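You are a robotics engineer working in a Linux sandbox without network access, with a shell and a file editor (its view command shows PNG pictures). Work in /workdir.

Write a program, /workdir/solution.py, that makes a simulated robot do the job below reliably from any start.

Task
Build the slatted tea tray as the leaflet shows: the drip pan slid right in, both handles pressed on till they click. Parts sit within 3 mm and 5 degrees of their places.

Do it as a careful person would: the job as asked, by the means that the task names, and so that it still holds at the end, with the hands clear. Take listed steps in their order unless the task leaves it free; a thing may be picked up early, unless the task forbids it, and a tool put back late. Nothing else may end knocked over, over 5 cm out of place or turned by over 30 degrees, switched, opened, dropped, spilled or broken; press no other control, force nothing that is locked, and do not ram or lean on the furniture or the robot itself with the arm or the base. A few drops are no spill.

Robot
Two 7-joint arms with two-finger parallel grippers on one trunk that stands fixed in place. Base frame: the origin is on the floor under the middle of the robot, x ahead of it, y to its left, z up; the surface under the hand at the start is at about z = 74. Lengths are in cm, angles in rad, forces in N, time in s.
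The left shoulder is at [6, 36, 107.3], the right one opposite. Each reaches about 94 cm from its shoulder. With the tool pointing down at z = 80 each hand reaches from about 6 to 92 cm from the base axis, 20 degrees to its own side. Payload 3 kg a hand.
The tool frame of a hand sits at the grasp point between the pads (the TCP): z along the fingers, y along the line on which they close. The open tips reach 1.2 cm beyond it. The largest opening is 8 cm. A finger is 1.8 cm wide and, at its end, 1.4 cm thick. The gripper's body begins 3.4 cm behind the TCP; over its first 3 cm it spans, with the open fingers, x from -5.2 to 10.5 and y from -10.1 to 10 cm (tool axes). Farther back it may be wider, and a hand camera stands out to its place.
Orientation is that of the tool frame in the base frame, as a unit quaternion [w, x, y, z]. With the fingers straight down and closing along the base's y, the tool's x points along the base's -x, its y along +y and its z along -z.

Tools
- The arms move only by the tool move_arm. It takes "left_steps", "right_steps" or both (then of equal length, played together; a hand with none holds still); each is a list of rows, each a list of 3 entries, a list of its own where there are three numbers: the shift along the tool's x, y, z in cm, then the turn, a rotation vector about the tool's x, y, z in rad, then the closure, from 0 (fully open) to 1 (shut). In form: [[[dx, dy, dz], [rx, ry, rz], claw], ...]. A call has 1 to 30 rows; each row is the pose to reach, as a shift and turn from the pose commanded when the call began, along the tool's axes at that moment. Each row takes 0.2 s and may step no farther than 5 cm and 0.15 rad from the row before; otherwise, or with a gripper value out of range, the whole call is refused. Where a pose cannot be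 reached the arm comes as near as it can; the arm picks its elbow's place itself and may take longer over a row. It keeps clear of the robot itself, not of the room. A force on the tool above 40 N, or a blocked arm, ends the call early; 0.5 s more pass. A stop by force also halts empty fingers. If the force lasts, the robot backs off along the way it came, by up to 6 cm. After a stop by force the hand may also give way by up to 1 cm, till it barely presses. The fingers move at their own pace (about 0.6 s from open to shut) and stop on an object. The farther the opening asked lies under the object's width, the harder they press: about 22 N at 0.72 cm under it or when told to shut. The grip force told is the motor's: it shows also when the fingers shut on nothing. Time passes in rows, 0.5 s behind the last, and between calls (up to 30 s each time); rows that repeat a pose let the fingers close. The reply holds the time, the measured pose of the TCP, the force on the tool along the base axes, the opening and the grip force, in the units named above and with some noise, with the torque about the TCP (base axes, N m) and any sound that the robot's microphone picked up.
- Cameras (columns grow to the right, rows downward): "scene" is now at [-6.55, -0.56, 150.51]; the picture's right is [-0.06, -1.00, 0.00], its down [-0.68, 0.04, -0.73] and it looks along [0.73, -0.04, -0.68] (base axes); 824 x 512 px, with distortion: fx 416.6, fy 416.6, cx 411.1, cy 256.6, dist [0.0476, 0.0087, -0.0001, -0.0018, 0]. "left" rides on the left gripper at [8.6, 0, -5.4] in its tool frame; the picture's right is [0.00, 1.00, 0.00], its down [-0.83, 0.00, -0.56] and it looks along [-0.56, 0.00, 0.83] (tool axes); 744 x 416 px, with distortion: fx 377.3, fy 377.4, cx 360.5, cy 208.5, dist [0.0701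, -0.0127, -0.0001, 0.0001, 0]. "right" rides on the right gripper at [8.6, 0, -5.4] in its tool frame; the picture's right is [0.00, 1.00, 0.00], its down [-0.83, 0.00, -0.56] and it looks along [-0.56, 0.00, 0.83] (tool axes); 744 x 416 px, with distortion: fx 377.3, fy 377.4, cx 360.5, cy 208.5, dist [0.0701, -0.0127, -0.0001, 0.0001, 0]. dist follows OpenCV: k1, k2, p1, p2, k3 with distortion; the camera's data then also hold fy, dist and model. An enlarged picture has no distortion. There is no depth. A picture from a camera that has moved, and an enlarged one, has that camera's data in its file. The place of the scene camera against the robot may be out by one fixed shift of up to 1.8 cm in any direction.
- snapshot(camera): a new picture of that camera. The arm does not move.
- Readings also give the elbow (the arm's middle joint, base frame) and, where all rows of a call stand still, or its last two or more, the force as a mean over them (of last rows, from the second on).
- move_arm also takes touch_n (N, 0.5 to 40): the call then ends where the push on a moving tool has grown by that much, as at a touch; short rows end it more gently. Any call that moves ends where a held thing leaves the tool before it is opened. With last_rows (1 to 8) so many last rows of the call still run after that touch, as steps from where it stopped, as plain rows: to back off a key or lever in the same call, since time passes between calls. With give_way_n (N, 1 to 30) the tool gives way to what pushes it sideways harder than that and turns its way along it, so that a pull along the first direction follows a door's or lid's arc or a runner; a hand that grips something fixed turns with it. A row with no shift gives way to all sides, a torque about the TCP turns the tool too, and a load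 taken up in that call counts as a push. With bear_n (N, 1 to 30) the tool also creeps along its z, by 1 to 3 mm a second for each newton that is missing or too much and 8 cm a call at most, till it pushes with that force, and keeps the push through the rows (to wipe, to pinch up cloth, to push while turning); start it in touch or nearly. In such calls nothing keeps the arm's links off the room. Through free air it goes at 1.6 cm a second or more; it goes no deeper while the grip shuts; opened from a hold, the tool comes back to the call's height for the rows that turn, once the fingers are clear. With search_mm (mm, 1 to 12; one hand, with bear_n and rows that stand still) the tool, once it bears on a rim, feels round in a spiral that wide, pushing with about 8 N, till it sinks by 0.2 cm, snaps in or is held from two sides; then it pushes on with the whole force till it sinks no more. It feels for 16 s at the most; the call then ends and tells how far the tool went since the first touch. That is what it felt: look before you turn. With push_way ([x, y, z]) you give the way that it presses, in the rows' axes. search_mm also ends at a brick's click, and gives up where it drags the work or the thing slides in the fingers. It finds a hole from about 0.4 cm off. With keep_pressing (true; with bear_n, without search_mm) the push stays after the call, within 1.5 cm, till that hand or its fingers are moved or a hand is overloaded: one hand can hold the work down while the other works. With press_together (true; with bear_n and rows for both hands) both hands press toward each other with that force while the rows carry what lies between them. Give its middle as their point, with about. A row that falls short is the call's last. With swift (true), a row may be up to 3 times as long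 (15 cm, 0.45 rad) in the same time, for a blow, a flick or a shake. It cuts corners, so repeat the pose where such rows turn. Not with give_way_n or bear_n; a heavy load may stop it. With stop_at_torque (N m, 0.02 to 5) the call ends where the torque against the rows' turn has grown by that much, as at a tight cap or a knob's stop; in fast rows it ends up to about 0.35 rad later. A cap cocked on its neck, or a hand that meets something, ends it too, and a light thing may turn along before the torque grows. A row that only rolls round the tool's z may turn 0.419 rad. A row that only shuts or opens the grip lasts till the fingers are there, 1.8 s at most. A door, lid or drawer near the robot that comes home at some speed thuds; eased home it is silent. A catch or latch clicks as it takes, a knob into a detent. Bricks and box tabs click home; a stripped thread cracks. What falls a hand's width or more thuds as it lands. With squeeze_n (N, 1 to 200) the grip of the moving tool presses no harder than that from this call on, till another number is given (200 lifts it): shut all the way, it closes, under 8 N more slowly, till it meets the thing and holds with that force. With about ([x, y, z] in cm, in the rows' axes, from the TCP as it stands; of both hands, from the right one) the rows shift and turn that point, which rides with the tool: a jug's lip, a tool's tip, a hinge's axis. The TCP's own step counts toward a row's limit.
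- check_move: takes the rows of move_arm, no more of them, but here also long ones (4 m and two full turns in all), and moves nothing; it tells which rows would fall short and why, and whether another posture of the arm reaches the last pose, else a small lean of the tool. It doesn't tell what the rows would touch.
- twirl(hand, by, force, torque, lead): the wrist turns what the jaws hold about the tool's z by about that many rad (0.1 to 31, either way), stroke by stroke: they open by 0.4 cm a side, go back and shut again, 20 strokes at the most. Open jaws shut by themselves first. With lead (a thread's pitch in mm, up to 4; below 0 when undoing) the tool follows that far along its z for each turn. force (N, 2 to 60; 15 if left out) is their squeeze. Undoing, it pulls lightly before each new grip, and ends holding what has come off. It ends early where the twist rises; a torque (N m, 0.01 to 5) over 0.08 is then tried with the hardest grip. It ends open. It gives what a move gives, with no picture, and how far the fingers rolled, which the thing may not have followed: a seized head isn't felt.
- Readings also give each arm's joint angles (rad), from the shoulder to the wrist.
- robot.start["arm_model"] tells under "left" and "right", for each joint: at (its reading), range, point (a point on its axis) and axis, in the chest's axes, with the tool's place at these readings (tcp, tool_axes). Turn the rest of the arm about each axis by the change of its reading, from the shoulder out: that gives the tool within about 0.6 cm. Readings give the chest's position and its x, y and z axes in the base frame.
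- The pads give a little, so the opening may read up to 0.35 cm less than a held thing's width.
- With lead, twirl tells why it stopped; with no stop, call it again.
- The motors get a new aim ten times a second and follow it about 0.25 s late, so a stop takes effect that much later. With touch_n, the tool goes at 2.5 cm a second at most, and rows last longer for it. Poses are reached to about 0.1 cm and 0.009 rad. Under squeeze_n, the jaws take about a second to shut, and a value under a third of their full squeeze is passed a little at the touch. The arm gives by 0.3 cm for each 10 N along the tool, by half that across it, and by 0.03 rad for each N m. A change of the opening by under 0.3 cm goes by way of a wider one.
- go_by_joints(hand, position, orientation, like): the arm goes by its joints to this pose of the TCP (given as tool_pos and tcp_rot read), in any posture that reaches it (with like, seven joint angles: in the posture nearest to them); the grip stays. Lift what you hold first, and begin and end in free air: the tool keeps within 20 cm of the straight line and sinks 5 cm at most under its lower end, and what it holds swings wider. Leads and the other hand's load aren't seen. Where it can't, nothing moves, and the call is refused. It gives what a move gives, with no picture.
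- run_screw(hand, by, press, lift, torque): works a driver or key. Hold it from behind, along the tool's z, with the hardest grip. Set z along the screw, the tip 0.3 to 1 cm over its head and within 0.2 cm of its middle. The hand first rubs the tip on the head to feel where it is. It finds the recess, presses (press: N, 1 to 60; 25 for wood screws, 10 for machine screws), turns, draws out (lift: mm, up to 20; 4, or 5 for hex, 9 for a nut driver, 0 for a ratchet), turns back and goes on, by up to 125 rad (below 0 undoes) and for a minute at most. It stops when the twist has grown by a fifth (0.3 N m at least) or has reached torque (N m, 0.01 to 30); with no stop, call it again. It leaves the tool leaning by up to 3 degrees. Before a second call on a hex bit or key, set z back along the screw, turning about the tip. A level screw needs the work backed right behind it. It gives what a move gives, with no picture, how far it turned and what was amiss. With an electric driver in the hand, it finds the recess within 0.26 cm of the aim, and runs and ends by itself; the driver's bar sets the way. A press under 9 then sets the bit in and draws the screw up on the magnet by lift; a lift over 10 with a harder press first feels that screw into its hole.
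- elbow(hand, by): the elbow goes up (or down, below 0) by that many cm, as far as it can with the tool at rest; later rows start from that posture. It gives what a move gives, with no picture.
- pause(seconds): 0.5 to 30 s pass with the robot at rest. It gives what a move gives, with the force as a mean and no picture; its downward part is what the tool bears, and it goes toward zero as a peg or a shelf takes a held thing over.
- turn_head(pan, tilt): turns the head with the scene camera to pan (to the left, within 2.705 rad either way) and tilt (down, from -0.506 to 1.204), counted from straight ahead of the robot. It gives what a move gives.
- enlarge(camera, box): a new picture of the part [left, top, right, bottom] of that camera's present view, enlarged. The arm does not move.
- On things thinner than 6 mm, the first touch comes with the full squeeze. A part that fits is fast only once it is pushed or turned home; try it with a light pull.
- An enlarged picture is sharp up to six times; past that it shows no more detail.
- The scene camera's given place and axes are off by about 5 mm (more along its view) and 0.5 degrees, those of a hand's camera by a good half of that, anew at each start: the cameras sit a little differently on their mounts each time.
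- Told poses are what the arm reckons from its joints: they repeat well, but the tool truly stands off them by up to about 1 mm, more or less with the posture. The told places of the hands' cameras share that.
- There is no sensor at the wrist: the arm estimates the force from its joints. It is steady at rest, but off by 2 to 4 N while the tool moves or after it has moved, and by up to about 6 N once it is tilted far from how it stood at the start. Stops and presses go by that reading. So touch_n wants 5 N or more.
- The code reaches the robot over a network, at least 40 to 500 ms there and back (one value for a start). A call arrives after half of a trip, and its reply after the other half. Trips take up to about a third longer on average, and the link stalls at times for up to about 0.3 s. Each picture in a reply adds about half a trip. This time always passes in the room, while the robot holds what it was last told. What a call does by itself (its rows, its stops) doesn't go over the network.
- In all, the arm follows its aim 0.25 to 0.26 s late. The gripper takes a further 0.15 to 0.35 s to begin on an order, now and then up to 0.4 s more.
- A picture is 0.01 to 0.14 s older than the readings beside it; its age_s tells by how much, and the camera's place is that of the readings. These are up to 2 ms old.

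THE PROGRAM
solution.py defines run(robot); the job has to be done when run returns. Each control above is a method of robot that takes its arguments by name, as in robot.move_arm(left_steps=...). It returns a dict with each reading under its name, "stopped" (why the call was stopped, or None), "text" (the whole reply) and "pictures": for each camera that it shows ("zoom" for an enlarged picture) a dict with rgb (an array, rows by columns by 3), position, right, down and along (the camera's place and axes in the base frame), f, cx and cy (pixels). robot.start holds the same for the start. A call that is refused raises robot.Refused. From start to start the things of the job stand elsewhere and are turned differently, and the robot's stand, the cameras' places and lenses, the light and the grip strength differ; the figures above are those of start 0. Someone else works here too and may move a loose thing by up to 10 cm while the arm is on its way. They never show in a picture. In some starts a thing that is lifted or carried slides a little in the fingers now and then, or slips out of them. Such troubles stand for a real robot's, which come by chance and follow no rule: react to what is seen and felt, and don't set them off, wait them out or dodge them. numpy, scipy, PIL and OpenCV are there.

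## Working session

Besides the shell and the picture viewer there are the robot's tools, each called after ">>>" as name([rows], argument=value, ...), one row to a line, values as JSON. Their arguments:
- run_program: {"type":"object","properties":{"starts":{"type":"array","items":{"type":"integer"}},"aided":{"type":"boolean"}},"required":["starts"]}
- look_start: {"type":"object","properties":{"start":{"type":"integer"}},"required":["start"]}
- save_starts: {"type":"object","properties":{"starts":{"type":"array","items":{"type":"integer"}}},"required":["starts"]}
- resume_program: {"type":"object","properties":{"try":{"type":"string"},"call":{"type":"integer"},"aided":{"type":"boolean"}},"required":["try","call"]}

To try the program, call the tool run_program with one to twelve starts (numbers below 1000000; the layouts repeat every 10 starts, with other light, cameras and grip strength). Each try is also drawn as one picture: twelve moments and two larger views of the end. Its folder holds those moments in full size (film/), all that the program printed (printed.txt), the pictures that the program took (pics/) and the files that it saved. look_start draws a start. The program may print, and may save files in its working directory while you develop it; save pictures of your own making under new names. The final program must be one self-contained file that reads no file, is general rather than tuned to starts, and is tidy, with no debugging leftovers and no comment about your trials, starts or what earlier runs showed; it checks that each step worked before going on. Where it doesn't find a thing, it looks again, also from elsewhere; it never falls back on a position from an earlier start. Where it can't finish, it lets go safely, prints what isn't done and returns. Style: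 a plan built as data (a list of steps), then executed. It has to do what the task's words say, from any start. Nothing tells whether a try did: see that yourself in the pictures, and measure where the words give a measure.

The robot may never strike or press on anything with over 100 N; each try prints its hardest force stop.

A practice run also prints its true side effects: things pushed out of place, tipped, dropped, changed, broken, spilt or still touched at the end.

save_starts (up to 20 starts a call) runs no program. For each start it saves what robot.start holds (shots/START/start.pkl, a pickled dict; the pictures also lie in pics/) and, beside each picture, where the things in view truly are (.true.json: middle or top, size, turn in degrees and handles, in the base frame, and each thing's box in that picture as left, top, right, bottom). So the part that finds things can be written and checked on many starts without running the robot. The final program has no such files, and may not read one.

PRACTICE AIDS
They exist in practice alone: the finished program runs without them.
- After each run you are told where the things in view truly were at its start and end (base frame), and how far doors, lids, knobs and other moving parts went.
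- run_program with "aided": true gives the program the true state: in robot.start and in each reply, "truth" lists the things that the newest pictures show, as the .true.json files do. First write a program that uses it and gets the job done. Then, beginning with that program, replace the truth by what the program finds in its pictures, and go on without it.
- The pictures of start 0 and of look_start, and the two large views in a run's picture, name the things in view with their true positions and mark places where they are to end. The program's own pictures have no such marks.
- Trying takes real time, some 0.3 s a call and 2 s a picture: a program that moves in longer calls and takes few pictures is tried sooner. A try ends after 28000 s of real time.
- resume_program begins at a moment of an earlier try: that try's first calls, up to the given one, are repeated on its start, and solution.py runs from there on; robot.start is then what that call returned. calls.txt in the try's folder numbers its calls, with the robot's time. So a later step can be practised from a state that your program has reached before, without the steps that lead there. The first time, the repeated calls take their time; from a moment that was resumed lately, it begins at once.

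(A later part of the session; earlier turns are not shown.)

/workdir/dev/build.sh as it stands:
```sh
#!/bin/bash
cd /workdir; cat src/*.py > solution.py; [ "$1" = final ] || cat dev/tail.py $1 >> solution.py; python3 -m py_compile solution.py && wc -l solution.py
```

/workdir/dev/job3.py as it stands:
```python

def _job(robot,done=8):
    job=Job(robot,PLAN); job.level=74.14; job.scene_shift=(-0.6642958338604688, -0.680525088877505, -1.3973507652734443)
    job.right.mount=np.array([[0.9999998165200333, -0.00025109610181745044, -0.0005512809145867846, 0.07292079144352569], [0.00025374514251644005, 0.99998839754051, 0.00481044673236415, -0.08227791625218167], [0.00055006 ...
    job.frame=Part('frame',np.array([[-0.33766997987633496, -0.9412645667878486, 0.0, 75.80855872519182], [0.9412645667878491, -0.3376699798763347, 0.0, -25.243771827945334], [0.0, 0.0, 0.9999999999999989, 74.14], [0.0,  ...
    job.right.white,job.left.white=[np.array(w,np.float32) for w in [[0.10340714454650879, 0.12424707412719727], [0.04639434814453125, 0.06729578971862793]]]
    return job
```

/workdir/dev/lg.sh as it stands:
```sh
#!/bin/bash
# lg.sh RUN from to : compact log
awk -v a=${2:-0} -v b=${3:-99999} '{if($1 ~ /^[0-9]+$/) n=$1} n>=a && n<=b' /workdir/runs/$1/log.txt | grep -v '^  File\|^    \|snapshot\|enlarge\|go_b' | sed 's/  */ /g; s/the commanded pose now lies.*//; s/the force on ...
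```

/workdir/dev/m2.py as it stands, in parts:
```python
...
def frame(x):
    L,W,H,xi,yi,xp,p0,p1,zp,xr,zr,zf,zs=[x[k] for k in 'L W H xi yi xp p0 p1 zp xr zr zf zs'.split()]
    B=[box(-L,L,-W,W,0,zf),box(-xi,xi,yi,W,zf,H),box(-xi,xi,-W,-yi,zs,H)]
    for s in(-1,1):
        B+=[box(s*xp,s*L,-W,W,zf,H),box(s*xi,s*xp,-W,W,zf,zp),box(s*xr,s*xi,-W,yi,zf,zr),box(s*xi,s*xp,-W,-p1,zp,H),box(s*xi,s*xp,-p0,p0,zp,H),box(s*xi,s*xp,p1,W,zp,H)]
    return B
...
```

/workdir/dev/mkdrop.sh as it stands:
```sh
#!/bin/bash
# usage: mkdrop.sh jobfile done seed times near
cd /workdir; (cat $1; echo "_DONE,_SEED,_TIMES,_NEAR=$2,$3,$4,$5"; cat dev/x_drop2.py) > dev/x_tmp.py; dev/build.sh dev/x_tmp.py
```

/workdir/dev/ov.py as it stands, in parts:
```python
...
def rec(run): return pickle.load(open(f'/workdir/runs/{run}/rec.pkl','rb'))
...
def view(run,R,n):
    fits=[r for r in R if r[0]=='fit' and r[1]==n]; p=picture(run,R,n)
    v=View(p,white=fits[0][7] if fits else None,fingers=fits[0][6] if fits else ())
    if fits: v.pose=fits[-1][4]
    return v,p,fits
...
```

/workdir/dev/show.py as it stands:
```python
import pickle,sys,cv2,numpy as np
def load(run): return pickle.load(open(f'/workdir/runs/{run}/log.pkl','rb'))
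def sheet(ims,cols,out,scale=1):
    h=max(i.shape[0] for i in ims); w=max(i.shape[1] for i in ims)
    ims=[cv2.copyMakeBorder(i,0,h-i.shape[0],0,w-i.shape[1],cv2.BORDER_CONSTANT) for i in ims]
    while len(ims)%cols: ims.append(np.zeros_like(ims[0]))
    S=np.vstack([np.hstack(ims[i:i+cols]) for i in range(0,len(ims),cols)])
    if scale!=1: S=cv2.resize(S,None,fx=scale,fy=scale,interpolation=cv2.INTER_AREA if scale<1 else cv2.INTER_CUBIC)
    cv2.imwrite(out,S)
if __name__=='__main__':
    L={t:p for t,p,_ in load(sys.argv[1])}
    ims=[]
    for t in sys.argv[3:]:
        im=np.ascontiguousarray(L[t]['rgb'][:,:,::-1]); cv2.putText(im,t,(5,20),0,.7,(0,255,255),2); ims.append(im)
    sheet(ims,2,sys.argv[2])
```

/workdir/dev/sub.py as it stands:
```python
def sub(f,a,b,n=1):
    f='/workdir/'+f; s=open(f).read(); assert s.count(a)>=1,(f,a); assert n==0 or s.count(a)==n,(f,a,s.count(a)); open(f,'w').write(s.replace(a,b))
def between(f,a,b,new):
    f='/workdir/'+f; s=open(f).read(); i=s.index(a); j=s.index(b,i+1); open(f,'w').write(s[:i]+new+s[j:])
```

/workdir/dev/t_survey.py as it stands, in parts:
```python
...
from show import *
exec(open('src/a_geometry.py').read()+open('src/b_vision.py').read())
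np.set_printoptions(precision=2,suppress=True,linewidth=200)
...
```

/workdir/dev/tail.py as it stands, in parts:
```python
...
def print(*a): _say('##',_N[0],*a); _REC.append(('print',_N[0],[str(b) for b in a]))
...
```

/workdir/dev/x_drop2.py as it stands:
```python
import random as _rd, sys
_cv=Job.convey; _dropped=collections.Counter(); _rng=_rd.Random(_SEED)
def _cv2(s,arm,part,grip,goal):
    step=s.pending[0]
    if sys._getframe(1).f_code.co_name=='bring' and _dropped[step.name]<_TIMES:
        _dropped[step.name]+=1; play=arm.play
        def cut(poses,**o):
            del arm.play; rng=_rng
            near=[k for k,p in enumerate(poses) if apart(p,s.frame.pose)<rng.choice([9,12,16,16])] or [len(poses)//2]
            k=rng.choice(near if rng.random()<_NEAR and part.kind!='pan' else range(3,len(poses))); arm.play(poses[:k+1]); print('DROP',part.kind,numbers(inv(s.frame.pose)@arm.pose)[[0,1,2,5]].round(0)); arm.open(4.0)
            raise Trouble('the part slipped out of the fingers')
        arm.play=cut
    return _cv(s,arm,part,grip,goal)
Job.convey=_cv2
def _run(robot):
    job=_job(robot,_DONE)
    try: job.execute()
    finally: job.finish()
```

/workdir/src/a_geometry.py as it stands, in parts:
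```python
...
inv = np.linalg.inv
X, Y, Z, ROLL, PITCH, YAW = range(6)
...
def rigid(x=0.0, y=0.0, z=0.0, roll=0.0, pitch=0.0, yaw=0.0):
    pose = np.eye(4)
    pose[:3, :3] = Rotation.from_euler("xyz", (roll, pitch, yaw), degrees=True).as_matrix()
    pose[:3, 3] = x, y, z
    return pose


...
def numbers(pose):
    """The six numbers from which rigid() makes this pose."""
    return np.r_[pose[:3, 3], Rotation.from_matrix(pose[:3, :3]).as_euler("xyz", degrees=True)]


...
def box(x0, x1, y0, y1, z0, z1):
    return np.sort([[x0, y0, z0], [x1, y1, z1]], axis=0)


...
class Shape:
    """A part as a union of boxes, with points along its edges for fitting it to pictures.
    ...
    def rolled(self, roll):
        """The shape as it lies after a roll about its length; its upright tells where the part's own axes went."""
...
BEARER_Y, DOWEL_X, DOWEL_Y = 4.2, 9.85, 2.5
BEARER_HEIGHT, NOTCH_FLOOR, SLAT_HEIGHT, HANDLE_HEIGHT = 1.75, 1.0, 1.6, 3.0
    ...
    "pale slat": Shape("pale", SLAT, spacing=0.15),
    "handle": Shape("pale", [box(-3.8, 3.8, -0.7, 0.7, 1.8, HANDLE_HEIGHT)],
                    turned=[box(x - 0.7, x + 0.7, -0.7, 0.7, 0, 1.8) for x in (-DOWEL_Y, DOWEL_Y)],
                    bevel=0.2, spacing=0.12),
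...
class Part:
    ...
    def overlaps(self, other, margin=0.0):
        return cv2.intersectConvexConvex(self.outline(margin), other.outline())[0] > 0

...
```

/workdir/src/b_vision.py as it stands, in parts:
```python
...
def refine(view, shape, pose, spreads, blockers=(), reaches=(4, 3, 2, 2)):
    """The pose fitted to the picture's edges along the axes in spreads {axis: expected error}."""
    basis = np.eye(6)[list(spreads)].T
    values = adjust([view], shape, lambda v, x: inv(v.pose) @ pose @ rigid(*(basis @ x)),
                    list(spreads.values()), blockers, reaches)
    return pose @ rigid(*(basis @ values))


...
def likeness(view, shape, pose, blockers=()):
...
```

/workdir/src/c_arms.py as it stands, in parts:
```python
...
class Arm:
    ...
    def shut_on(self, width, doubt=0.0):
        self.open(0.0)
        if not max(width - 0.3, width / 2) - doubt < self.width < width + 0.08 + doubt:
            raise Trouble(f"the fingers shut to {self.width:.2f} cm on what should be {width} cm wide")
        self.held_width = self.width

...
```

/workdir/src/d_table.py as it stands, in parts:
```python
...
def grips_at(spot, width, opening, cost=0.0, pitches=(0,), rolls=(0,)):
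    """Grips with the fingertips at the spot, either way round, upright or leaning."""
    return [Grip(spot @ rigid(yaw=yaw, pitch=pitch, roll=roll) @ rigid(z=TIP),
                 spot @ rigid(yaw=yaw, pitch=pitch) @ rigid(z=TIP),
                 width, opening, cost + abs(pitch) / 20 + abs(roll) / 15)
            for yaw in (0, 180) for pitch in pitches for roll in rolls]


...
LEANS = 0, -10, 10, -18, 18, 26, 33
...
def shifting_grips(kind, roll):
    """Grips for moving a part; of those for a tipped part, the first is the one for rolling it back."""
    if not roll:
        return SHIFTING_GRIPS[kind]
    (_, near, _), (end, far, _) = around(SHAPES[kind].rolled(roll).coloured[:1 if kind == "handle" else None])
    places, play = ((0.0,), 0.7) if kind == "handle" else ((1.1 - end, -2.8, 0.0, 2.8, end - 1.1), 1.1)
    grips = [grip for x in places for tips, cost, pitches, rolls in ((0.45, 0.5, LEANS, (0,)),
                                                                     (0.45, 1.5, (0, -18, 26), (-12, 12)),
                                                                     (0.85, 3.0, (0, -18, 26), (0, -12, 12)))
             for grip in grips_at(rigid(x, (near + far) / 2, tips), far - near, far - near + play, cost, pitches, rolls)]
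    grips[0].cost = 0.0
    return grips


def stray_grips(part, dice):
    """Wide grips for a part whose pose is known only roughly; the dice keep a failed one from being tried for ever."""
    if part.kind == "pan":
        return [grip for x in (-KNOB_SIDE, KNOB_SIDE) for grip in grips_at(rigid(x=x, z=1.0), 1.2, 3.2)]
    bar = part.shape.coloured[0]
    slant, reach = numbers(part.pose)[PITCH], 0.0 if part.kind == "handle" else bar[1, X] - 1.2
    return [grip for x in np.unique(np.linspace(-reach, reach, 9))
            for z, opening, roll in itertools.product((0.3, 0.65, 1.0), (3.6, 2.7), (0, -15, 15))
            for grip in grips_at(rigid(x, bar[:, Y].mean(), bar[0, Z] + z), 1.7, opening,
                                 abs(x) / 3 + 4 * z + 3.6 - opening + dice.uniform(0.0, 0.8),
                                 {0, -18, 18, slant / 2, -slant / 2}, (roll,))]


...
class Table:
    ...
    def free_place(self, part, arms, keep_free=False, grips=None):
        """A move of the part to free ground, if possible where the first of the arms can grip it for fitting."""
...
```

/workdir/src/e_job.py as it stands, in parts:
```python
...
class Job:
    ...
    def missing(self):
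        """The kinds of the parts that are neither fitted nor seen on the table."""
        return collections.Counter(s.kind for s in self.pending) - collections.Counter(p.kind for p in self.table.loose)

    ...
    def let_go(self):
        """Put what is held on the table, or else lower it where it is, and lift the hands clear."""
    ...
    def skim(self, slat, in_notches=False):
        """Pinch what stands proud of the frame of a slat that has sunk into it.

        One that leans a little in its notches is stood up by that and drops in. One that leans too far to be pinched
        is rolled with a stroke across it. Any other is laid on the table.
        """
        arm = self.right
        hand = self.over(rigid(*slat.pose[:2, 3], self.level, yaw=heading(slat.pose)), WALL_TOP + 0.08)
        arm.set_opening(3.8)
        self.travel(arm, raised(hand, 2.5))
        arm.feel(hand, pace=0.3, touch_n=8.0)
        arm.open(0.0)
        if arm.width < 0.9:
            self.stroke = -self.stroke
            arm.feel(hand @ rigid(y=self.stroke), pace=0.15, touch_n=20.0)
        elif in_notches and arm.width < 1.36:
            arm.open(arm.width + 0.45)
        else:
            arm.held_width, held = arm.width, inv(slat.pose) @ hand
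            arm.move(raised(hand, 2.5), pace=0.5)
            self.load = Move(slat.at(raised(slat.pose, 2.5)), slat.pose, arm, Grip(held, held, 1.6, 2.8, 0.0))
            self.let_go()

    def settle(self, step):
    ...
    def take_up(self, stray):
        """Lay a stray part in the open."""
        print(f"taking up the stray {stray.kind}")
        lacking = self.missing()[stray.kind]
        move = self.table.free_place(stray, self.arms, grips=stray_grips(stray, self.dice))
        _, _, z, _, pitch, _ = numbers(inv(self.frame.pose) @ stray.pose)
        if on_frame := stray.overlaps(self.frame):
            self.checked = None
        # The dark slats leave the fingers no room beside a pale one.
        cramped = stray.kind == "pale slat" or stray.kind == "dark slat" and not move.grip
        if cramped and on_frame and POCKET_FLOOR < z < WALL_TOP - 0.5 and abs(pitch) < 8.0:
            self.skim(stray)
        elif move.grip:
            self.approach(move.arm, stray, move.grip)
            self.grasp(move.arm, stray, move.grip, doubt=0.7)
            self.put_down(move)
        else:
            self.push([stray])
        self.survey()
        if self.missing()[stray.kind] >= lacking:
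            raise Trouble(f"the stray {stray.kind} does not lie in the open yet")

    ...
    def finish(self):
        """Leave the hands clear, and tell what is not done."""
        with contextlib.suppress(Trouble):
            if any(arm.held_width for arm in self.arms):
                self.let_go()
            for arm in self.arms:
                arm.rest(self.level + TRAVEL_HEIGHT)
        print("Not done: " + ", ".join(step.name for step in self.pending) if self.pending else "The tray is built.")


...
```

>>> resume_program(try="029_start3", call=941)

```text
start 3: the program ran to its end; ended at 2011 s after 110 calls; force stops 0; side effects: none; picture: runs/032_start3/film.png
truly, at the start (base frame, cm): tea tray frame middle [81.0, -14.0, 77.1], turned -81.0 degrees; drip pan middle [82.8, -40.6, 75.3], turned -93.0 degrees; notched bearer middle [60.6, -24.2, 74.9], turned 116.0 degrees; notched bearer middle [68.9, -24.0, 74.9], turned 91.0 degrees; dark slat middle [84.3, 1.1, 74.8], turned -95.0 degrees; pale slat middle [60.2, 1.6, 74.8], turned -47.0 degrees; dark slat middle [82.4, 9.2, 74.8], turned 67.0 degrees; pale slat middle [64.4, 9.9, 74.8], turned -96.0 degrees; dark slat middle [80.3, 20.5, 74.8], turned -153.0 degrees; pale slat middle [63.4, 17.7, 74.8], turned -127.0 degrees; tray handle middle [64.8, -6.4, 75.5], turned -93.0 degrees; tray handle middle [60.5, -12.4, 75.5], turned -83.0 degrees; needle case middle [58.0, 40.5, 72.9], turned -85.0 degrees; wax tin middle [66.0, 41.5, 73.0], turned -90.0 degrees
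truly, at the end (base frame, cm): tea tray frame middle [75.8, -25.2, 77.1], turned 110.0 degrees; drip pan middle [78.0, -24.5, 75.8], turned 110.0 degrees; notched bearer middle [79.8, -23.8, 77.5], turned 110.0 degrees; notched bearer middle [71.9, -26.6, 77.5], turned 110.0 degrees; dark slat middle [74.4, -21.2, 78.5], turned -70.0 degrees; pale slat middle [77.3, -29.1, 78.5], turned -70.0 degrees; dark slat middle [76.4, -26.4, 78.5], turned 110.0 degrees; pale slat middle [75.4, -23.8, 78.5], turned -70.0 degrees; dark slat middle [78.2, -31.8, 78.5], turned -70.0 degrees; pale slat middle [73.4, -18.7, 78.5], turned -70.0 degrees; tray handle middle [72.4, -15.9, 80.8], turned -70.0 degrees; tray handle middle [79.2, -34.4, 80.8], turned -70.0 degrees
17 DROP handle [  15.   10.    7. -103.]
18 left handle: the part slipped out of the fingers
45 DROP handle [ 10.   0.  14. -90.]
46 right handle: the part slipped out of the fingers
62 taking up the stray handle
110 The tray is built.
```

```bash
cd /workdir && dev/mkdrop.sh dev/job3.py 10 1 0 0.6
```

```text
1954 solution.py
```

>>> resume_program(try="031_start3", call=992)

```text
start 3: the program ran to its end; ended at 2185 s after 143 calls; force stops 2, the hardest at 40 N; side effects: none; picture: runs/033_start3/film.png
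truly, at the start (base frame, cm): tea tray frame middle [81.0, -14.0, 77.1], turned -81.0 degrees; drip pan middle [82.8, -40.6, 75.3], turned -93.0 degrees; notched bearer middle [60.6, -24.2, 74.9], turned 116.0 degrees; notched bearer middle [68.9, -24.0, 74.9], turned 91.0 degrees; dark slat middle [84.3, 1.1, 74.8], turned -95.0 degrees; pale slat middle [60.2, 1.6, 74.8], turned -47.0 degrees; dark slat middle [82.4, 9.2, 74.8], turned 67.0 degrees; pale slat middle [64.4, 9.9, 74.8], turned -96.0 degrees; dark slat middle [80.3, 20.5, 74.8], turned -153.0 degrees; pale slat middle [63.4, 17.7, 74.8], turned -127.0 degrees; tray handle middle [64.8, -6.4, 75.5], turned -93.0 degrees; tray handle middle [60.5, -12.4, 75.5], turned -83.0 degrees; needle case middle [58.0, 40.5, 72.9], turned -85.0 degrees; wax tin middle [66.0, 41.5, 73.0], turned -90.0 degrees
truly, at the end (base frame, cm): tea tray frame middle [75.8, -25.2, 77.1], turned 110.0 degrees; drip pan middle [78.0, -24.5, 75.8], turned 110.0 degrees; notched bearer middle [79.8, -23.8, 77.5], turned 110.0 degrees; notched bearer middle [71.9, -26.7, 77.5], turned 110.0 degrees; dark slat middle [74.4, -21.2, 78.5], turned -70.0 degrees; pale slat middle [77.4, -29.1, 78.5], turned -70.0 degrees; dark slat middle [76.4, -26.5, 78.5], turned 110.0 degrees; pale slat middle [75.4, -23.9, 78.5], turned -70.0 degrees; dark slat middle [78.3, -31.8, 78.5], turned -70.0 degrees; pale slat middle [73.4, -18.7, 78.5], turned -70.0 degrees; tray handle middle [69.7, -8.6, 74.8], turned 108.0 degrees; tray handle middle [79.2, -34.5, 80.8], turned -70.0 degrees
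9 rolling the handle back
15 right handle: the fingers shut to 1.33 cm on what should be 1.1999999999999997 cm wide
31 taking up the stray handle
35 right handle: the fingers shut to 0.00 cm on what should be 1.7 cm wide
40 rolling the handle back
46 right handle: the fingers shut to 0.00 cm on what should be 1.1999999999999997 cm wide
62 taking up the stray handle
66 right handle: the fingers shut to 0.00 cm on what should be 1.7 cm wide
72 rolling the handle back
78 right handle: the fingers shut to 0.00 cm on what should be 1.1999999999999997 cm wide
94 taking up the stray handle
98 right handle: the fingers shut to 0.00 cm on what should be 1.7 cm wide
104 rolling the handle back
110 right handle: the fingers shut to 0.00 cm on what should be 1.1999999999999997 cm wide
126 taking up the stray handle
130 right handle: the fingers shut to 0.00 cm on what should be 1.7 cm wide
135 rolling the handle back
141 right handle: the fingers shut to 0.00 cm on what should be 1.1999999999999997 cm wide
143 Not done: right handle
```

```bash
cd /workdir && dev/lg.sh 033_start3 5 48 230; python3 dev/ov.py 033_start3 12,43,20,24 0.5 2
```

```text
7 r turn 0 {'pan': -0.13, 'tilt': 0.72} [ 50.04 -37. 121.98 0.11 0. 0. ] w 5.66 F [-0.2, 0.2, 1.2] t 1936.2 
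 survey real 124 cpu 2 frame [ 75.79 -25.12 109.86] handle90[70,-9,22]
## 9 rolling the handle back
11 r move 6 [ 70.08 -9.5 83.77 -12.02 0.09 21.77] w 1.95 F [-2.2, -1.1, 0.9] t 1942.3 
 fit 12 ('handle', 90) [69.76 -8.95 74.14 0. 0. 21.69] [0.83 0.74 0.47] 333
 sides {90: 1.57, 'handle': 1.2, 180: 0.88}
13 r move 2 [ 70.05 -9.56 78.78 -12.02 0.08 21.66] w 1.95 F [-1.6, -0.6, -0.3] t 1944.1 
14 r move 5 {'touch_n': 10.0} [ 69.97 -9.58 76.12 -12.02 0.08 21.66] w 1.95 F [-1.0, 0.4, 1.1] t 1945.7 
15 r move 1 [ 69.96 -9.59 76.11 -12.02 0.08 21.66] w 1.33 F [-0.9, 0.3, 1.0] t 1946.8 
## 15 right handle: the fingers shut to 1.33 cm on what should be 1.1999999999999997 cm wide
16 r move 1 [ 69.96 -9.59 76.11 -12.02 0.08 21.66] w 2.15 F [-0.8, 0.5, 1.3] t 1948.3 
17 r move 5 [ 69.69 -8.79 80.03 -12.02 0.08 21.66] w 2.15 F [-1.6, -0.7, 1.1] t 1949.9 
18 r move 7 [ 64.95 -25.04 95.95 0.23 -0.11 -0.11] w 2.15 F [-2.3, 1.1, 0.4] t 1952.3 
 survey real 149 cpu 4 frame [ 75.79 -25.13 109.87]
22 r move 2 [ 71.22 -23.32 93.13 0.1 -0.13 13.89] w 8.0 F [-1.2, 0.9, 2.4] t 1960.0 
 fit 23 frame [ 75.76 -25.12 74.14 0. 0. 109.97] [0.96 0.84 0.77] 553
 fit 23 handle [ 72.51 -15.85 79.28 0. 0.52 -159.17] [0.24 0. 0. ] 237
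## 23 moving: right handle [-0.11 0.03 -0.06 0. 0.52 0.86] 0.24
24 r move 9 [ 63.18 -3.78 94.31 -0.05 -0.15 -50.67] w 8.0 F [-1.5, -0.7, 1.0] t 1963.2 
26 r move 11 [ 61.55 -10.94 94.34 0.22 -0.05 24.82] w 8.0 F [-2.1, 1.2, 2.0] t 1966.3 
28 r move 10 [ 67.98 -14.27 94.33 0. 0. 99.66] w 8.0 F [-1.6, 0.2, 0.7] t 1969.1 
30 r move 10 [ 73.01 -9.01 94.32 0.13 -0.22 174.27] w 8.0 F [-1.3, -0.5, 0.3] t 1972.0 
## 31 moving: stray [67. -8.4 78.14] (90, array([69.75, -8.96, 74.27, 0. , 2.42, 21.06])) 0.8606249699631007
 fit 25 ('handle', 90) [69.75 -8.96 74.27 0. 2.42 21.06] [0.59 0.93 0.87] 343
 fit 27 ('handle', 90) [69.75 -8.96 74.27 0. 2.42 21.06] [0.74 0.79 0.78] 337
 fit 29 ('handle', 90) [69.75 -8.96 74.27 0. 2.42 21.06] [0.66 0.9 0.84] 290
 fit 31 ('handle', 90) [69.75 -8.96 74.27 0. 2.42 21.06] [0.49 0.88 0.72] 308
## 31 taking up the stray handle
32 r move 24 [ 70.03 -9.51 83.91 -14.88 2.4 20.85] w 3.63 F [-1.8, -0.6, -0.9] t 1980.2 
33 r move 2 [ 70.04 -9.49 79.06 -14.99 2.43 20.96] w 3.63 F [-2.4, -0.5, -0.1] t 1981.2 
34 r move 5 {'touch_n': 10.0} [ 70.05 -9.54 76.41 -14.99 2.43 20.96] w 3.63 F [-1.2, -0.1, 1.2] t 1982.9 
35 r move 1 [ 70.08 -9.41 76.66 -14.9 2.29 20.87] w 0.0 F [-3.0, 0.7, 5.6] t 1984.1 
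## 35 right handle: the fingers shut to 0.00 cm on what should be 1.7 cm wide
36 r move 1 [ 70.09 -9.41 76.63 -14.88 2.4 20.85] w 0.82 F [-2.1, 0.9, 0.8] t 1986.1 
37 r move 5 [ 69.82 -8.49 80.26 -14.88 2.4 20.85] w 0.82 F [-0.4, -1.0, -0.5] t 1987.7 
38 r move 8 [ 64.94 -24.98 95.9 -0.11 -0.23 0.11] w 0.82 F [-0.5, 1.4, -0.2] t 1989.9 
 survey real 200 cpu 9 frame [ 75.8 -25.13 109.88] handle90[70,-9,21]
## 40 rolling the handle back
42 r move 6 [ 70.15 -9.78 83.66 -12.23 0.14 20.73] w 1.91 F [-0.5, -0.1, -0.1] t 1999.0 
 fit 43 ('handle', 90) [69.83 -9.06 74.14 0. 0. 20.93] [0.83 0.71 0.45] 329
 sides {90: 1.54, 'handle': 1.22, 180: 0.91}
44 r move 2 [ 70.05 -9.74 78.83 -11.8 -0.05 20.86] w 1.91 F [-1.4, 0.1, 1.0] t 2001.1 
45 r move 5 {'touch_n': 10.0} [ 70. -9.6 76.18 -11.8 -0.05 20.86] w 1.91 F [-1.9, -0.6, 1.0] t 2003.5 
46 r move 1 [ 70.06 -9.43 76.71 -11.69 -0.08 20.75] w 0.0 F [-4.6, 0.5, 9.2] t 2004.8 
## 46 right handle: the fingers shut to 0.00 cm on what should be 1.1999999999999997 cm wide
47 r move 1 [ 70.04 -9.44 76.74 -11.8 -0.05 20.86] w 0.82 F [-0.7, -0.2, -0.2] t 2006.4 
48 r move 4 [ 69.74 -8.86 80.02 -11.8 -0.05 20.86] w 0.82 F [-1.5, -0.2, 0.2] t 2007.9 Traceback (most recent call last):
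  File "/workdir/dev/ov.py", line 20, in <module>
    v,p,fits=view(run,R,int(t.rstrip('rc')));im=p['rgb'][:,:,::-1].copy()
             ~~~~^^^^^^^^^^^^^^^^^^^^^^^^^^^
  File "/workdir/dev/ov.py", line 13, in view
    fits=[r for r in R if r[0]=='fit' and r[1]==n]; p=picture(run,R,n)
                                                      ~~~~~~~^^^^^^^^^
  File "/workdir/dev/ov.py", line 8, in picture
    c=[r for r in R if r[0]=='call' and r[1]==n][0]; (cam,p),=c[4]['pictures'].items()
                                                     ^^^^^^^^
ValueError: not enough values to unpack (expected 1, got 0)
```

```bash
cd /workdir && python3 dev/ov.py 033_start3 12,25,27r,29r,31r,43r 0.55 2; grep -n "force" runs/033_start3/log.txt | grep -v "touch" | cut -c1-260; head -8 runs/033_start3/log.txt | cut -c1-250
```

```text
162:110 r move 1  [ 70.05  -9.18  76.72 -12.02  -0.22  18.78] w 0.0 F [-2.3, 0.0, 1.3] t 2123.7 stopped in row 1 (right hand): the force on the tool passed its limit at 40 N (the readings are from after the stop); the commanded pose is now the measured one sto
209:141 r move 1  [ 69.98  -9.07  76.71 -11.86  -0.1   17.93] w 0.0 F [-0.4, -0.5, 3.1] t 2181.0 stopped in row 1 (right hand): the force on the tool passed its limit at 40 N (the readings are from after the stop); the commanded pose is now the measured one st
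1 r move 1  [ 50.02 -37.04 122.01   0.11   0.     0.  ] w 5.66 F [-1.9, -1.4, 0.1] t 1928.5 
2 r move 5  [ 50.   -36.96 126.     0.11  -0.11  -0.  ] w 5.66 F [-1.6, 0.4, 0.0] t 1930.2 
3 l move 1  [ 49.99  37.04 122.01  -0.11  -0.11   0.  ] w 5.03 F [0.1, 0.1, -0.9] t 1931.4 
4 l move 5  [ 49.98  37.05 126.04  -0.11  -0.11   0.  ] w 5.03 F [-1.1, -0.9, -0.9] t 1933.0 
5 r go_b 0  [ 50.03 -37.03 122.     0.11   0.     0.  ] w 5.66 F [-1.1, -0.2, 1.3] t 1934.0 
6 l go_b 0  [ 50.    37.04 122.07  -0.11  -0.11   0.  ] w 5.03 F [-1.3, -0.9, 0.4] t 1935.0 
7 r turn 0 {'pan': -0.13, 'tilt': 0.72} [ 50.04 -37.   121.98   0.11   0.     0.  ] w 5.66 F [-0.2, 0.2, 1.2] t 1936.2 
8 snapshot scene
```

View /workdir/pics/a.png

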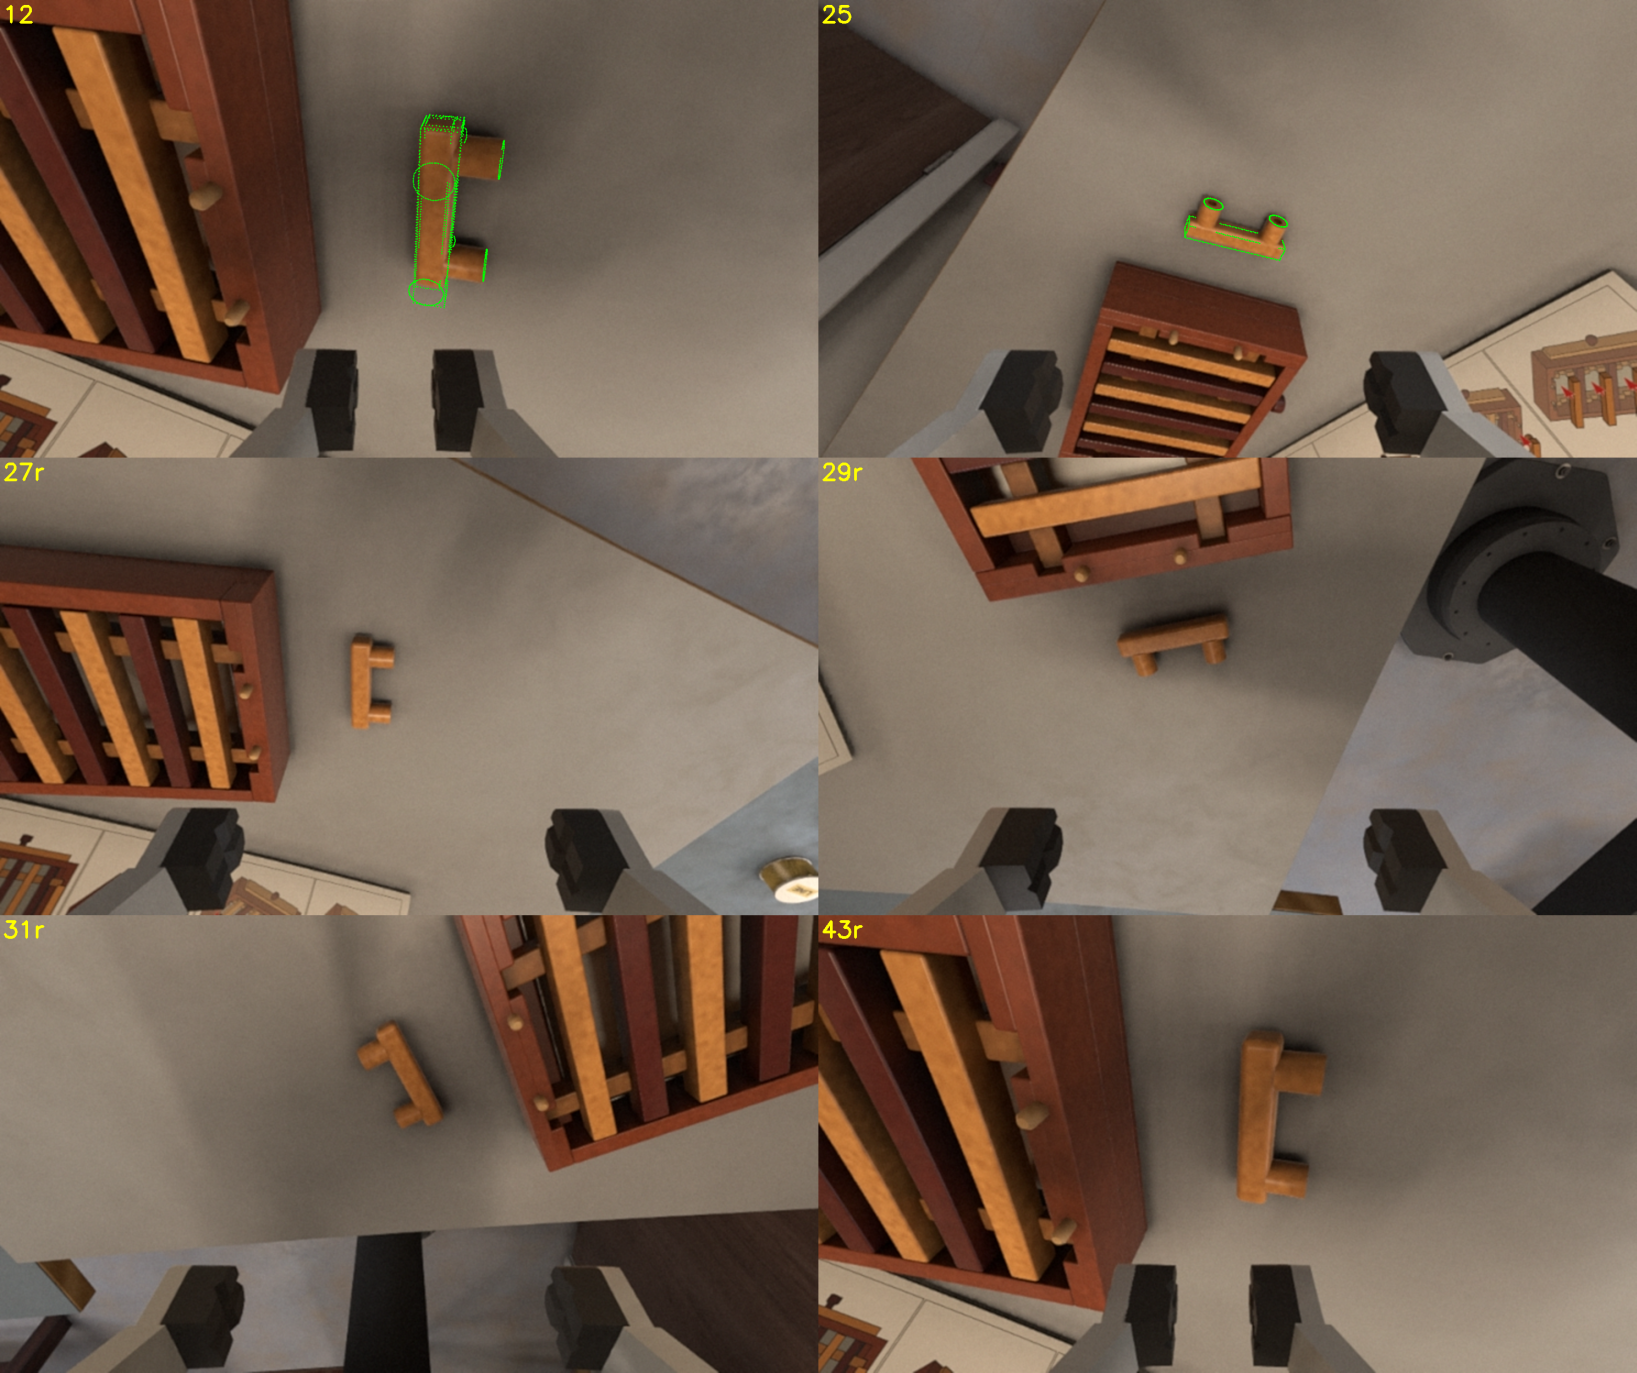

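```bash
cd /workdir && python3 - <<'EOF'
import sys; sys.path.insert(0,'dev')
from sub import sub, between
f='src/d_table.py'
between(f,'''    grips = [grip for x in places for tips, cost''','''    grips[0].cost''','''    grips = [grip for x in places
             for grip in grips_at(rigid(x, (near + far) / 2, 0.45), far - near, far - near + play, 0.5, LEANS)]
''')
sub(f,'def stray_grips(part, dice):','def stray_grips(part, heights, dice):')
sub(f,'itertools.product((0.3, 0.65, 1.0), (3.6, 2.7)','itertools.product(heights, (3.6, 2.7)')
f='src/e_job.py'
between(f,'''        lacking = self.missing()[stray.kind]''','''        # The dark slats leave''','''        lacking, on_frame = self.missing()[stray.kind], stray.overlaps(self.frame)
        grips = stray_grips(stray, (0.3, 0.65, 1.0) if on_frame else (0.3, 0.65), self.dice)
        move = self.table.free_place(stray, self.arms, grips=grips)
        _, _, z, _, pitch, _ = numbers(inv(self.frame.pose) @ stray.pose)
        if on_frame:
            self.checked = None
''')
sub('src/c_arms.py','on what should be {width} cm wide','on what should be {width:.1f} cm wide')
EOF
dev/mkdrop.sh dev/job3.py 10 1 0 0.6
```

```text
1953 solution.py
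```

>>> resume_program(try="031_start3", call=992)

```text
start 3: the program ran to its end; ended at 2272 s after 185 calls; force stops 0; side effects: tt handle0 is still touched; picture: runs/034_start3/film.png
truly, at the start (base frame, cm): tea tray frame middle [81.0, -14.0, 77.1], turned -81.0 degrees; drip pan middle [82.8, -40.6, 75.3], turned -93.0 degrees; notched bearer middle [60.6, -24.2, 74.9], turned 116.0 degrees; notched bearer middle [68.9, -24.0, 74.9], turned 91.0 degrees; dark slat middle [84.3, 1.1, 74.8], turned -95.0 degrees; pale slat middle [60.2, 1.6, 74.8], turned -47.0 degrees; dark slat middle [82.4, 9.2, 74.8], turned 67.0 degrees; pale slat middle [64.4, 9.9, 74.8], turned -96.0 degrees; dark slat middle [80.3, 20.5, 74.8], turned -153.0 degrees; pale slat middle [63.4, 17.7, 74.8], turned -127.0 degrees; tray handle middle [64.8, -6.4, 75.5], turned -93.0 degrees; tray handle middle [60.5, -12.4, 75.5], turned -83.0 degrees; needle case middle [58.0, 40.5, 72.9], turned -85.0 degrees; wax tin middle [66.0, 41.5, 73.0], turned -90.0 degrees
truly, at the end (base frame, cm): tea tray frame middle [75.8, -25.2, 77.1], turned 110.0 degrees; drip pan middle [78.0, -24.5, 75.8], turned 110.0 degrees; notched bearer middle [79.8, -23.8, 77.5], turned 110.0 degrees; notched bearer middle [71.9, -26.7, 77.5], turned 110.0 degrees; dark slat middle [74.4, -21.2, 78.5], turned -70.0 degrees; pale slat middle [77.4, -29.1, 78.5], turned -70.0 degrees; dark slat middle [76.4, -26.5, 78.5], turned 110.0 degrees; pale slat middle [75.4, -23.9, 78.5], turned -70.0 degrees; dark slat middle [78.3, -31.8, 78.5], turned -70.0 degrees; pale slat middle [73.4, -18.7, 78.5], turned -70.0 degrees; tray handle middle [49.9, -36.3, 121.1], turned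 84.0 degrees; tray handle middle [79.2, -34.5, 80.8], turned -70.0 degrees
truly, parts that move: kit box inner wall turns from 90 (shut) to 0 (open) degrees: -0 at the start, -0 to -0 on the way, -0 at the end
9 pushing the handle with the left hand
17 rolling the handle back
23 right handle: the fingers shut to 1.33 cm on what should be 1.2 cm wide
39 taking up the stray handle
52 right handle: the handle lies on another face than it seemed to
57 rolling the handle back
63 right handle: the fingers shut to 1.33 cm on what should be 1.2 cm wide
79 taking up the stray handle
92 right handle: the handle lies on another face than it seemed to
97 rolling the handle back
103 right handle: the fingers shut to 1.33 cm on what should be 1.2 cm wide
119 taking up the stray handle
132 right handle: the handle lies on another face than it seemed to
137 rolling the handle back
143 right handle: the fingers shut to 1.33 cm on what should be 1.2 cm wide
159 taking up the stray handle
172 right handle: the handle lies on another face than it seemed to
177 rolling the handle back
183 right handle: the fingers shut to 1.33 cm on what should be 1.2 cm wide
185 Not done: right handle
```

```bash
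cd /workdir && dev/lg.sh 034_start3 9 50 170 | grep -v "^ *fit" | head -60; cat > dev/t_bar.py <<'EOF'
import sys; sys.path.insert(0,'dev')
from ov import *
run='033_start3'; R=rec(run)
for z0,top in ((1.8,3.0),(1.7,3.0),(1.6,3.0),(1.5,3.0),(1.6,2.9),(1.7,3.1)):
    sh=Shape("pale", [box(-3.8, 3.8, -0.7, 0.7, z0, top)], turned=[box(x - 0.7, x + 0.7, -0.7, 0.7, 0, z0) for x in (-DOWEL_Y, DOWEL_Y)], bevel=0.2, spacing=0.12).rolled(90)
    out=[]
    for n in (12,25,27,29,31,43):
        v,p,fits=view(run,R,n); P=refine(v,sh,rigid(69.76,-8.96,74.14,yaw=21.3),{X:.3,Y:.3,YAW:2},reaches=(6,4,3,2)); l=likeness(v,sh,P); out.append((l.edges,l.outline))
    print(z0,top,np.array(out).T,np.mean(out))
EOF
python3 dev/t_bar.py
```

```text
 survey real 14 cpu 3 frame [ 75.79 -25.12 109.86] handle90[70,-9,22]
## 9 pushing the handle with the left hand
11 l move 14 [ 70.93 -11.88 80.09 0.1 -15.08 -68.39] w 0.0 F [-0.2, 0.1, -1.1] t 1945.4 
12 l move 14 {'touch_n': 6.0} [ 71.02 -11.88 76.08 0.09 -15.09 -68.29] w 0.0 F [-1.1, -0.6, -0.1] t 1948.8 
13 l move 13 {'touch_n': 15.0} [ 68.23 -4.95 76.11 0.24 -15.1 -68.25] w 0.0 F [-1.0, -1.2, -1.0] t 1952.5 
14 l move 3 [ 68.17 -4.85 78.48 0.09 -15.09 -68.29] w 0.0 F [-0.9, 0.3, -0.4] t 1953.7 
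15 l move 15 [65.13 24.97 96.03 -0.23 0.23 -0.34] w 0.0 F [0.0, -0.6, 0.1] t 1957.3 
 survey real 40 cpu 6 frame [ 75.79 -25.14 109.87] handle90[68,-3,22]
## 17 rolling the handle back
19 r move 7 [67.87 -3.66 83.3 0.34 -0.06 21.56] w 1.95 F [-0.5, 0.8, 0.4] t 1967.1 
 sides {90: 1.49, 'handle': 1.22, 180: 0.91}
21 r move 2 [67.84 -3.79 78.46 0.09 -0.13 21.56] w 1.95 F [-0.8, 0.2, 1.9] t 1969.0 
22 r move 5 {'touch_n': 10.0} [67.8 -3.65 75.79 -0.02 -0.11 21.68] w 1.95 F [-0.4, 0.6, 0.7] t 1971.5 
23 r move 1 [67.79 -3.65 75.79 -0.02 -0.11 21.68] w 1.33 F [-0.7, 0.6, 0.8] t 1972.7 
## 23 right handle: the fingers shut to 1.33 cm on what should be 1.2 cm wide
24 r move 1 [67.79 -3.65 75.79 -0.02 -0.11 21.68] w 2.11 F [-0.7, 0.5, 0.5] t 1974.0 
25 r move 5 [67.81 -3.65 79.82 -0.02 -0.11 21.68] w 2.11 F [-1.4, 0.2, -0.1] t 1975.6 
26 r move 8 [ 64.93 -24.99 96.07 0.11 -0.11 -0.34] w 2.11 F [-0.3, 1.0, 0.5] t 1977.9 
 survey real 63 cpu 9 frame [ 75.8 -25.12 109.89]
30 r move 2 [ 71.22 -23.44 93.25 -0.07 0.36 14.25] w 7.96 F [-2.6, 1.1, 1.2] t 1986.5 
## 31 moving: right handle [-0.03 0.08 0. 0. 0.19 -0.31] 0.28
32 r move 8 [ 60.38 1.3 94.34 0.06 0.15 -45.8 ] w 7.96 F [-0.3, 1.6, 0.6] t 1989.8 
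34 r move 11 [59.43 -5.87 94.33 0.08 -0.14 29.55] w 7.96 F [-1.0, 0.9, 0.3] t 1993.6 
36 r move 11 [ 66.14 -8.77 94.32 0. 0. 104.54] w 7.96 F [-1.0, -0.2, 0.5] t 1996.7 
38 r move 10 [ 70.59 -3.06 94.3 -0.11 -0. 179.43] w 7.96 F [-1.9, 0.2, 1.8] t 1999.6 
## 39 moving: stray [64.6 -3. 78.14] (90, array([67.5 , -2.82, 74.22, -0. , 1.57, 21.26])) 0.8516605274493677
## 39 taking up the stray handle
40 r move 23 [67.88 -3.65 83.22 -0.18 1.55 20.98] w 3.55 F [-1.5, -0.2, 1.2] t 2008.9 
41 r move 2 [67.84 -3.61 78.28 -0.18 1.55 21.09] w 3.55 F [-0.9, -0.7, 1.5] t 2010.1 
42 r move 5 {'touch_n': 10.0} [67.94 -3.67 75.76 -0.2 1.44 20.98] w 3.55 F [-0.7, 0.4, 2.1] t 2011.8 
43 r move 1 [67.84 -3.66 75.72 -0.18 1.55 20.98] w 1.33 F [-0.6, 0.0, 2.6] t 2013.0 
44 r move 7 [64.43 2.79 76.6 0.22 -0.06 30.27] w 1.33 F [-2.4, 0.6, 0.7] t 2015.0 
45 r move 4 {'touch_n': 10.0} [64.51 2.71 75.78 0.22 -0.06 30.27] w 1.33 F [-1.1, 0.5, 4.2] t 2016.5 
46 r move 1 [64.41 2.71 75.58 0.22 -0.06 30.27] w 3.63 F [-2.1, 0.2, 0.9] t 2017.7 
47 r move 11 [ 64.94 -25.04 96.11 0.11 -0.34 0.11] w 3.63 F [-1.6, -0.6, -0.4] t 2020.5 
 survey real 111 cpu 15 frame [ 75.79 -25.13 109.87] handle[63,3,29]
1.8 3.0 [[0.83 0.7  0.77 0.86 0.61 0.81]
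 [0.74 0.98 0.76 0.89 0.84 0.71]] 0.7923438670662678
1.7 3.0 [[0.78 0.77 0.79 0.98 0.69 0.77]
 [0.8  0.97 0.84 0.89 0.94 0.75]] 0.8302269700093602
1.6 3.0 [[0.74 0.81 0.85 0.97 0.71 0.71]
 [0.86 0.97 0.9  0.85 0.94 0.85]] 0.8458303484600395
1.5 3.0 [[0.87 0.74 0.89 0.84 0.72 0.86]
 [0.87 0.96 0.9  0.8  0.92 0.87]] 0.8521730446652227
1.6 2.9 [[0.58 0.81 0.73 0.98 0.69 0.62]
 [0.75 0.97 0.88 0.89 0.95 0.71]] 0.7976452825546406
1.7 3.1 [[0.64 0.78 0.75 0.96 0.67 0.59]
 [0.81 0.96 0.87 0.84 0.91 0.8 ]] 0.7976721050423117
```

```bash
cd /workdir && python3 - <<'EOF'
import sys; sys.path.insert(0,'dev')
from sub import sub, between
sub('src/a_geometry.py','box(-3.8, 3.8, -0.7, 0.7, 1.8, HANDLE_HEIGHT)','box(-3.8, 3.8, -0.7, 0.7, 1.6, HANDLE_HEIGHT)')
sub('src/a_geometry.py','box(x - 0.7, x + 0.7, -0.7, 0.7, 0, 1.8)','box(x - 0.7, x + 0.7, -0.7, 0.7, 0, 1.6)')
sub('src/e_job.py','''            if any(arm.held_width for arm in self.arms):
                self.let_go()
''','''            self.let_go()
''')
EOF
python3 dev/t_survey.py | cut -c1-230; dev/mkdrop.sh dev/job3.py 10 1 0 0.6
```

```text
0 frame [ 0.65  2.46 -0.24] 0.42 0.91 [ 0.16  0.63 -2.34] 11 [0.27 0.79] [0.91 0.91 0.91 0.94 0.93 0.92 0.91 0.9  0.88 0.95 0.92] [np.float64(0.91)] 1.0 3.0
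1 frame [ 0.24  0.71 -0.47] 0.91 0.91 [-0.41  0.37 -0.2 ] 11 [0.2  0.65] [0.96 0.92 0.91 0.96 0.94 0.92 0.87 0.85 0.8  0.93 0.88] [np.float64(0.96)] 1.3 3.5
2 frame [-0.32  1.88 -0.86] 0.84 0.77 [-0.23  0.42 -1.39] 11 [0.31 0.8 ] [0.96 0.92 0.87 0.93 0.91 0.89 0.87 0.86 0.79 0.97 0.88] [np.float64(0.96)] 1.1 3.3
3 frame [ 0.07  2.54 -0.13] 0.62 0.91 [-0.68 -0.82 -1.63] 11 [0.38 1.02] [0.9  0.92 0.89 0.95 0.9  0.82 0.81 0.75 0.75 0.96 0.86] [np.float64(0.92)] 0.8 3.2
4 frame [ 0.38 -2.05  0.45] 0.65 0.93 [-0.54 -0.24 -1.36] 11 [0.33 0.83] [0.96 0.92 0.91 0.96 0.94 0.94 0.9  0.84 0.84 0.96 0.92] [np.float64(0.96)] 1.4 3.7
5 frame [  -2.17    1.08 -179.36] 0.49 0.95 [-0.03  0.43 -2.17] 11 [0.43 0.91] [0.98 0.91 0.88 0.95 0.95 0.94 0.94 0.94 0.92 0.97 0.96] [np.float64(0.98)] 1.2 3.6
6 frame [0.04 0.16 0.57] 0.87 0.91 [ 0.66 -0.11 -0.74] 11 [0.64 0.84] [0.96 0.91 0.9  0.92 0.9  0.9  0.88 0.86 0.85 0.94 0.87] [np.float64(0.96)] 0.9 3.8
7 frame [-0.27  1.33 -0.69] 0.89 0.9 [-0.66 -0.34 -0.59] 11 [0.28 0.64] [0.91 0.91 0.92 0.94 0.91 0.89 0.85 0.85 0.75 0.97 0.9 ] [np.float64(0.92)] 1.2 3.6
8 frame [0.62 0.44 0.51] 0.91 0.91 [-0.17  0.6  -0.22] 11 [0.45 1.25] [0.91 0.88 0.93 0.87 0.91 0.89 0.89 0.84 0.84 0.95 0.9 ] [np.float64(0.87)] 1.2 3.7
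9 frame [-0.55 -1.03 -0.55] 0.88 0.91 [-0.13  0.27 -0.85] 11 [0.39 0.71] [0.91 0.87 0.93 0.9  0.83 0.88 0.86 0.84 0.81 0.95 0.95] [np.float64(0.83)] 1.1 3.2
1952 solution.py
```

>>> resume_program(try="031_start3", call=992)

```text
start 3: the program ran to its end; ended at 3447 s after 877 calls; force stops 0; side effects: none; picture: runs/035_start3/film.png
truly, at the start (base frame, cm): tea tray frame middle [81.0, -14.0, 77.1], turned -81.0 degrees; drip pan middle [82.8, -40.6, 75.3], turned -93.0 degrees; notched bearer middle [60.6, -24.2, 74.9], turned 116.0 degrees; notched bearer middle [68.9, -24.0, 74.9], turned 91.0 degrees; dark slat middle [84.3, 1.1, 74.8], turned -95.0 degrees; pale slat middle [60.2, 1.6, 74.8], turned -47.0 degrees; dark slat middle [82.4, 9.2, 74.8], turned 67.0 degrees; pale slat middle [64.4, 9.9, 74.8], turned -96.0 degrees; dark slat middle [80.3, 20.5, 74.8], turned -153.0 degrees; pale slat middle [63.4, 17.7, 74.8], turned -127.0 degrees; tray handle middle [64.8, -6.4, 75.5], turned -93.0 degrees; tray handle middle [60.5, -12.4, 75.5], turned -83.0 degrees; needle case middle [58.0, 40.5, 72.9], turned -85.0 degrees; wax tin middle [66.0, 41.5, 73.0], turned -90.0 degrees
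truly, at the end (base frame, cm): tea tray frame middle [75.8, -25.2, 77.1], turned 110.0 degrees; drip pan middle [78.0, -24.5, 75.8], turned 110.0 degrees; notched bearer middle [79.8, -23.8, 77.5], turned 110.0 degrees; notched bearer middle [71.9, -26.7, 77.5], turned 110.0 degrees; dark slat middle [74.4, -21.2, 78.5], turned -70.0 degrees; pale slat middle [77.4, -29.1, 78.5], turned -70.0 degrees; dark slat middle [76.4, -26.5, 78.5], turned 110.0 degrees; pale slat middle [75.4, -23.9, 78.5], turned -70.0 degrees; dark slat middle [78.3, -31.8, 78.5], turned -70.0 degrees; pale slat middle [73.4, -18.7, 78.5], turned -70.0 degrees; tray handle middle [62.5, -5.5, 74.8], turned 105.0 degrees; tray handle middle [79.2, -34.5, 80.8], turned -70.0 degrees
9 pushing the handle with the right hand
101 right handle: no handle could be brought within reach
198 right handle: no handle could be brought within reach
295 right handle: no handle could be brought within reach
392 right handle: no handle could be brought within reach
489 right handle: no handle could be brought within reach
586 right handle: no handle could be brought within reach
683 right handle: no handle could be brought within reach
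780 right handle: no handle could be brought within reach
877 right handle: no handle could be brought within reach
877 Not done: right handle
```

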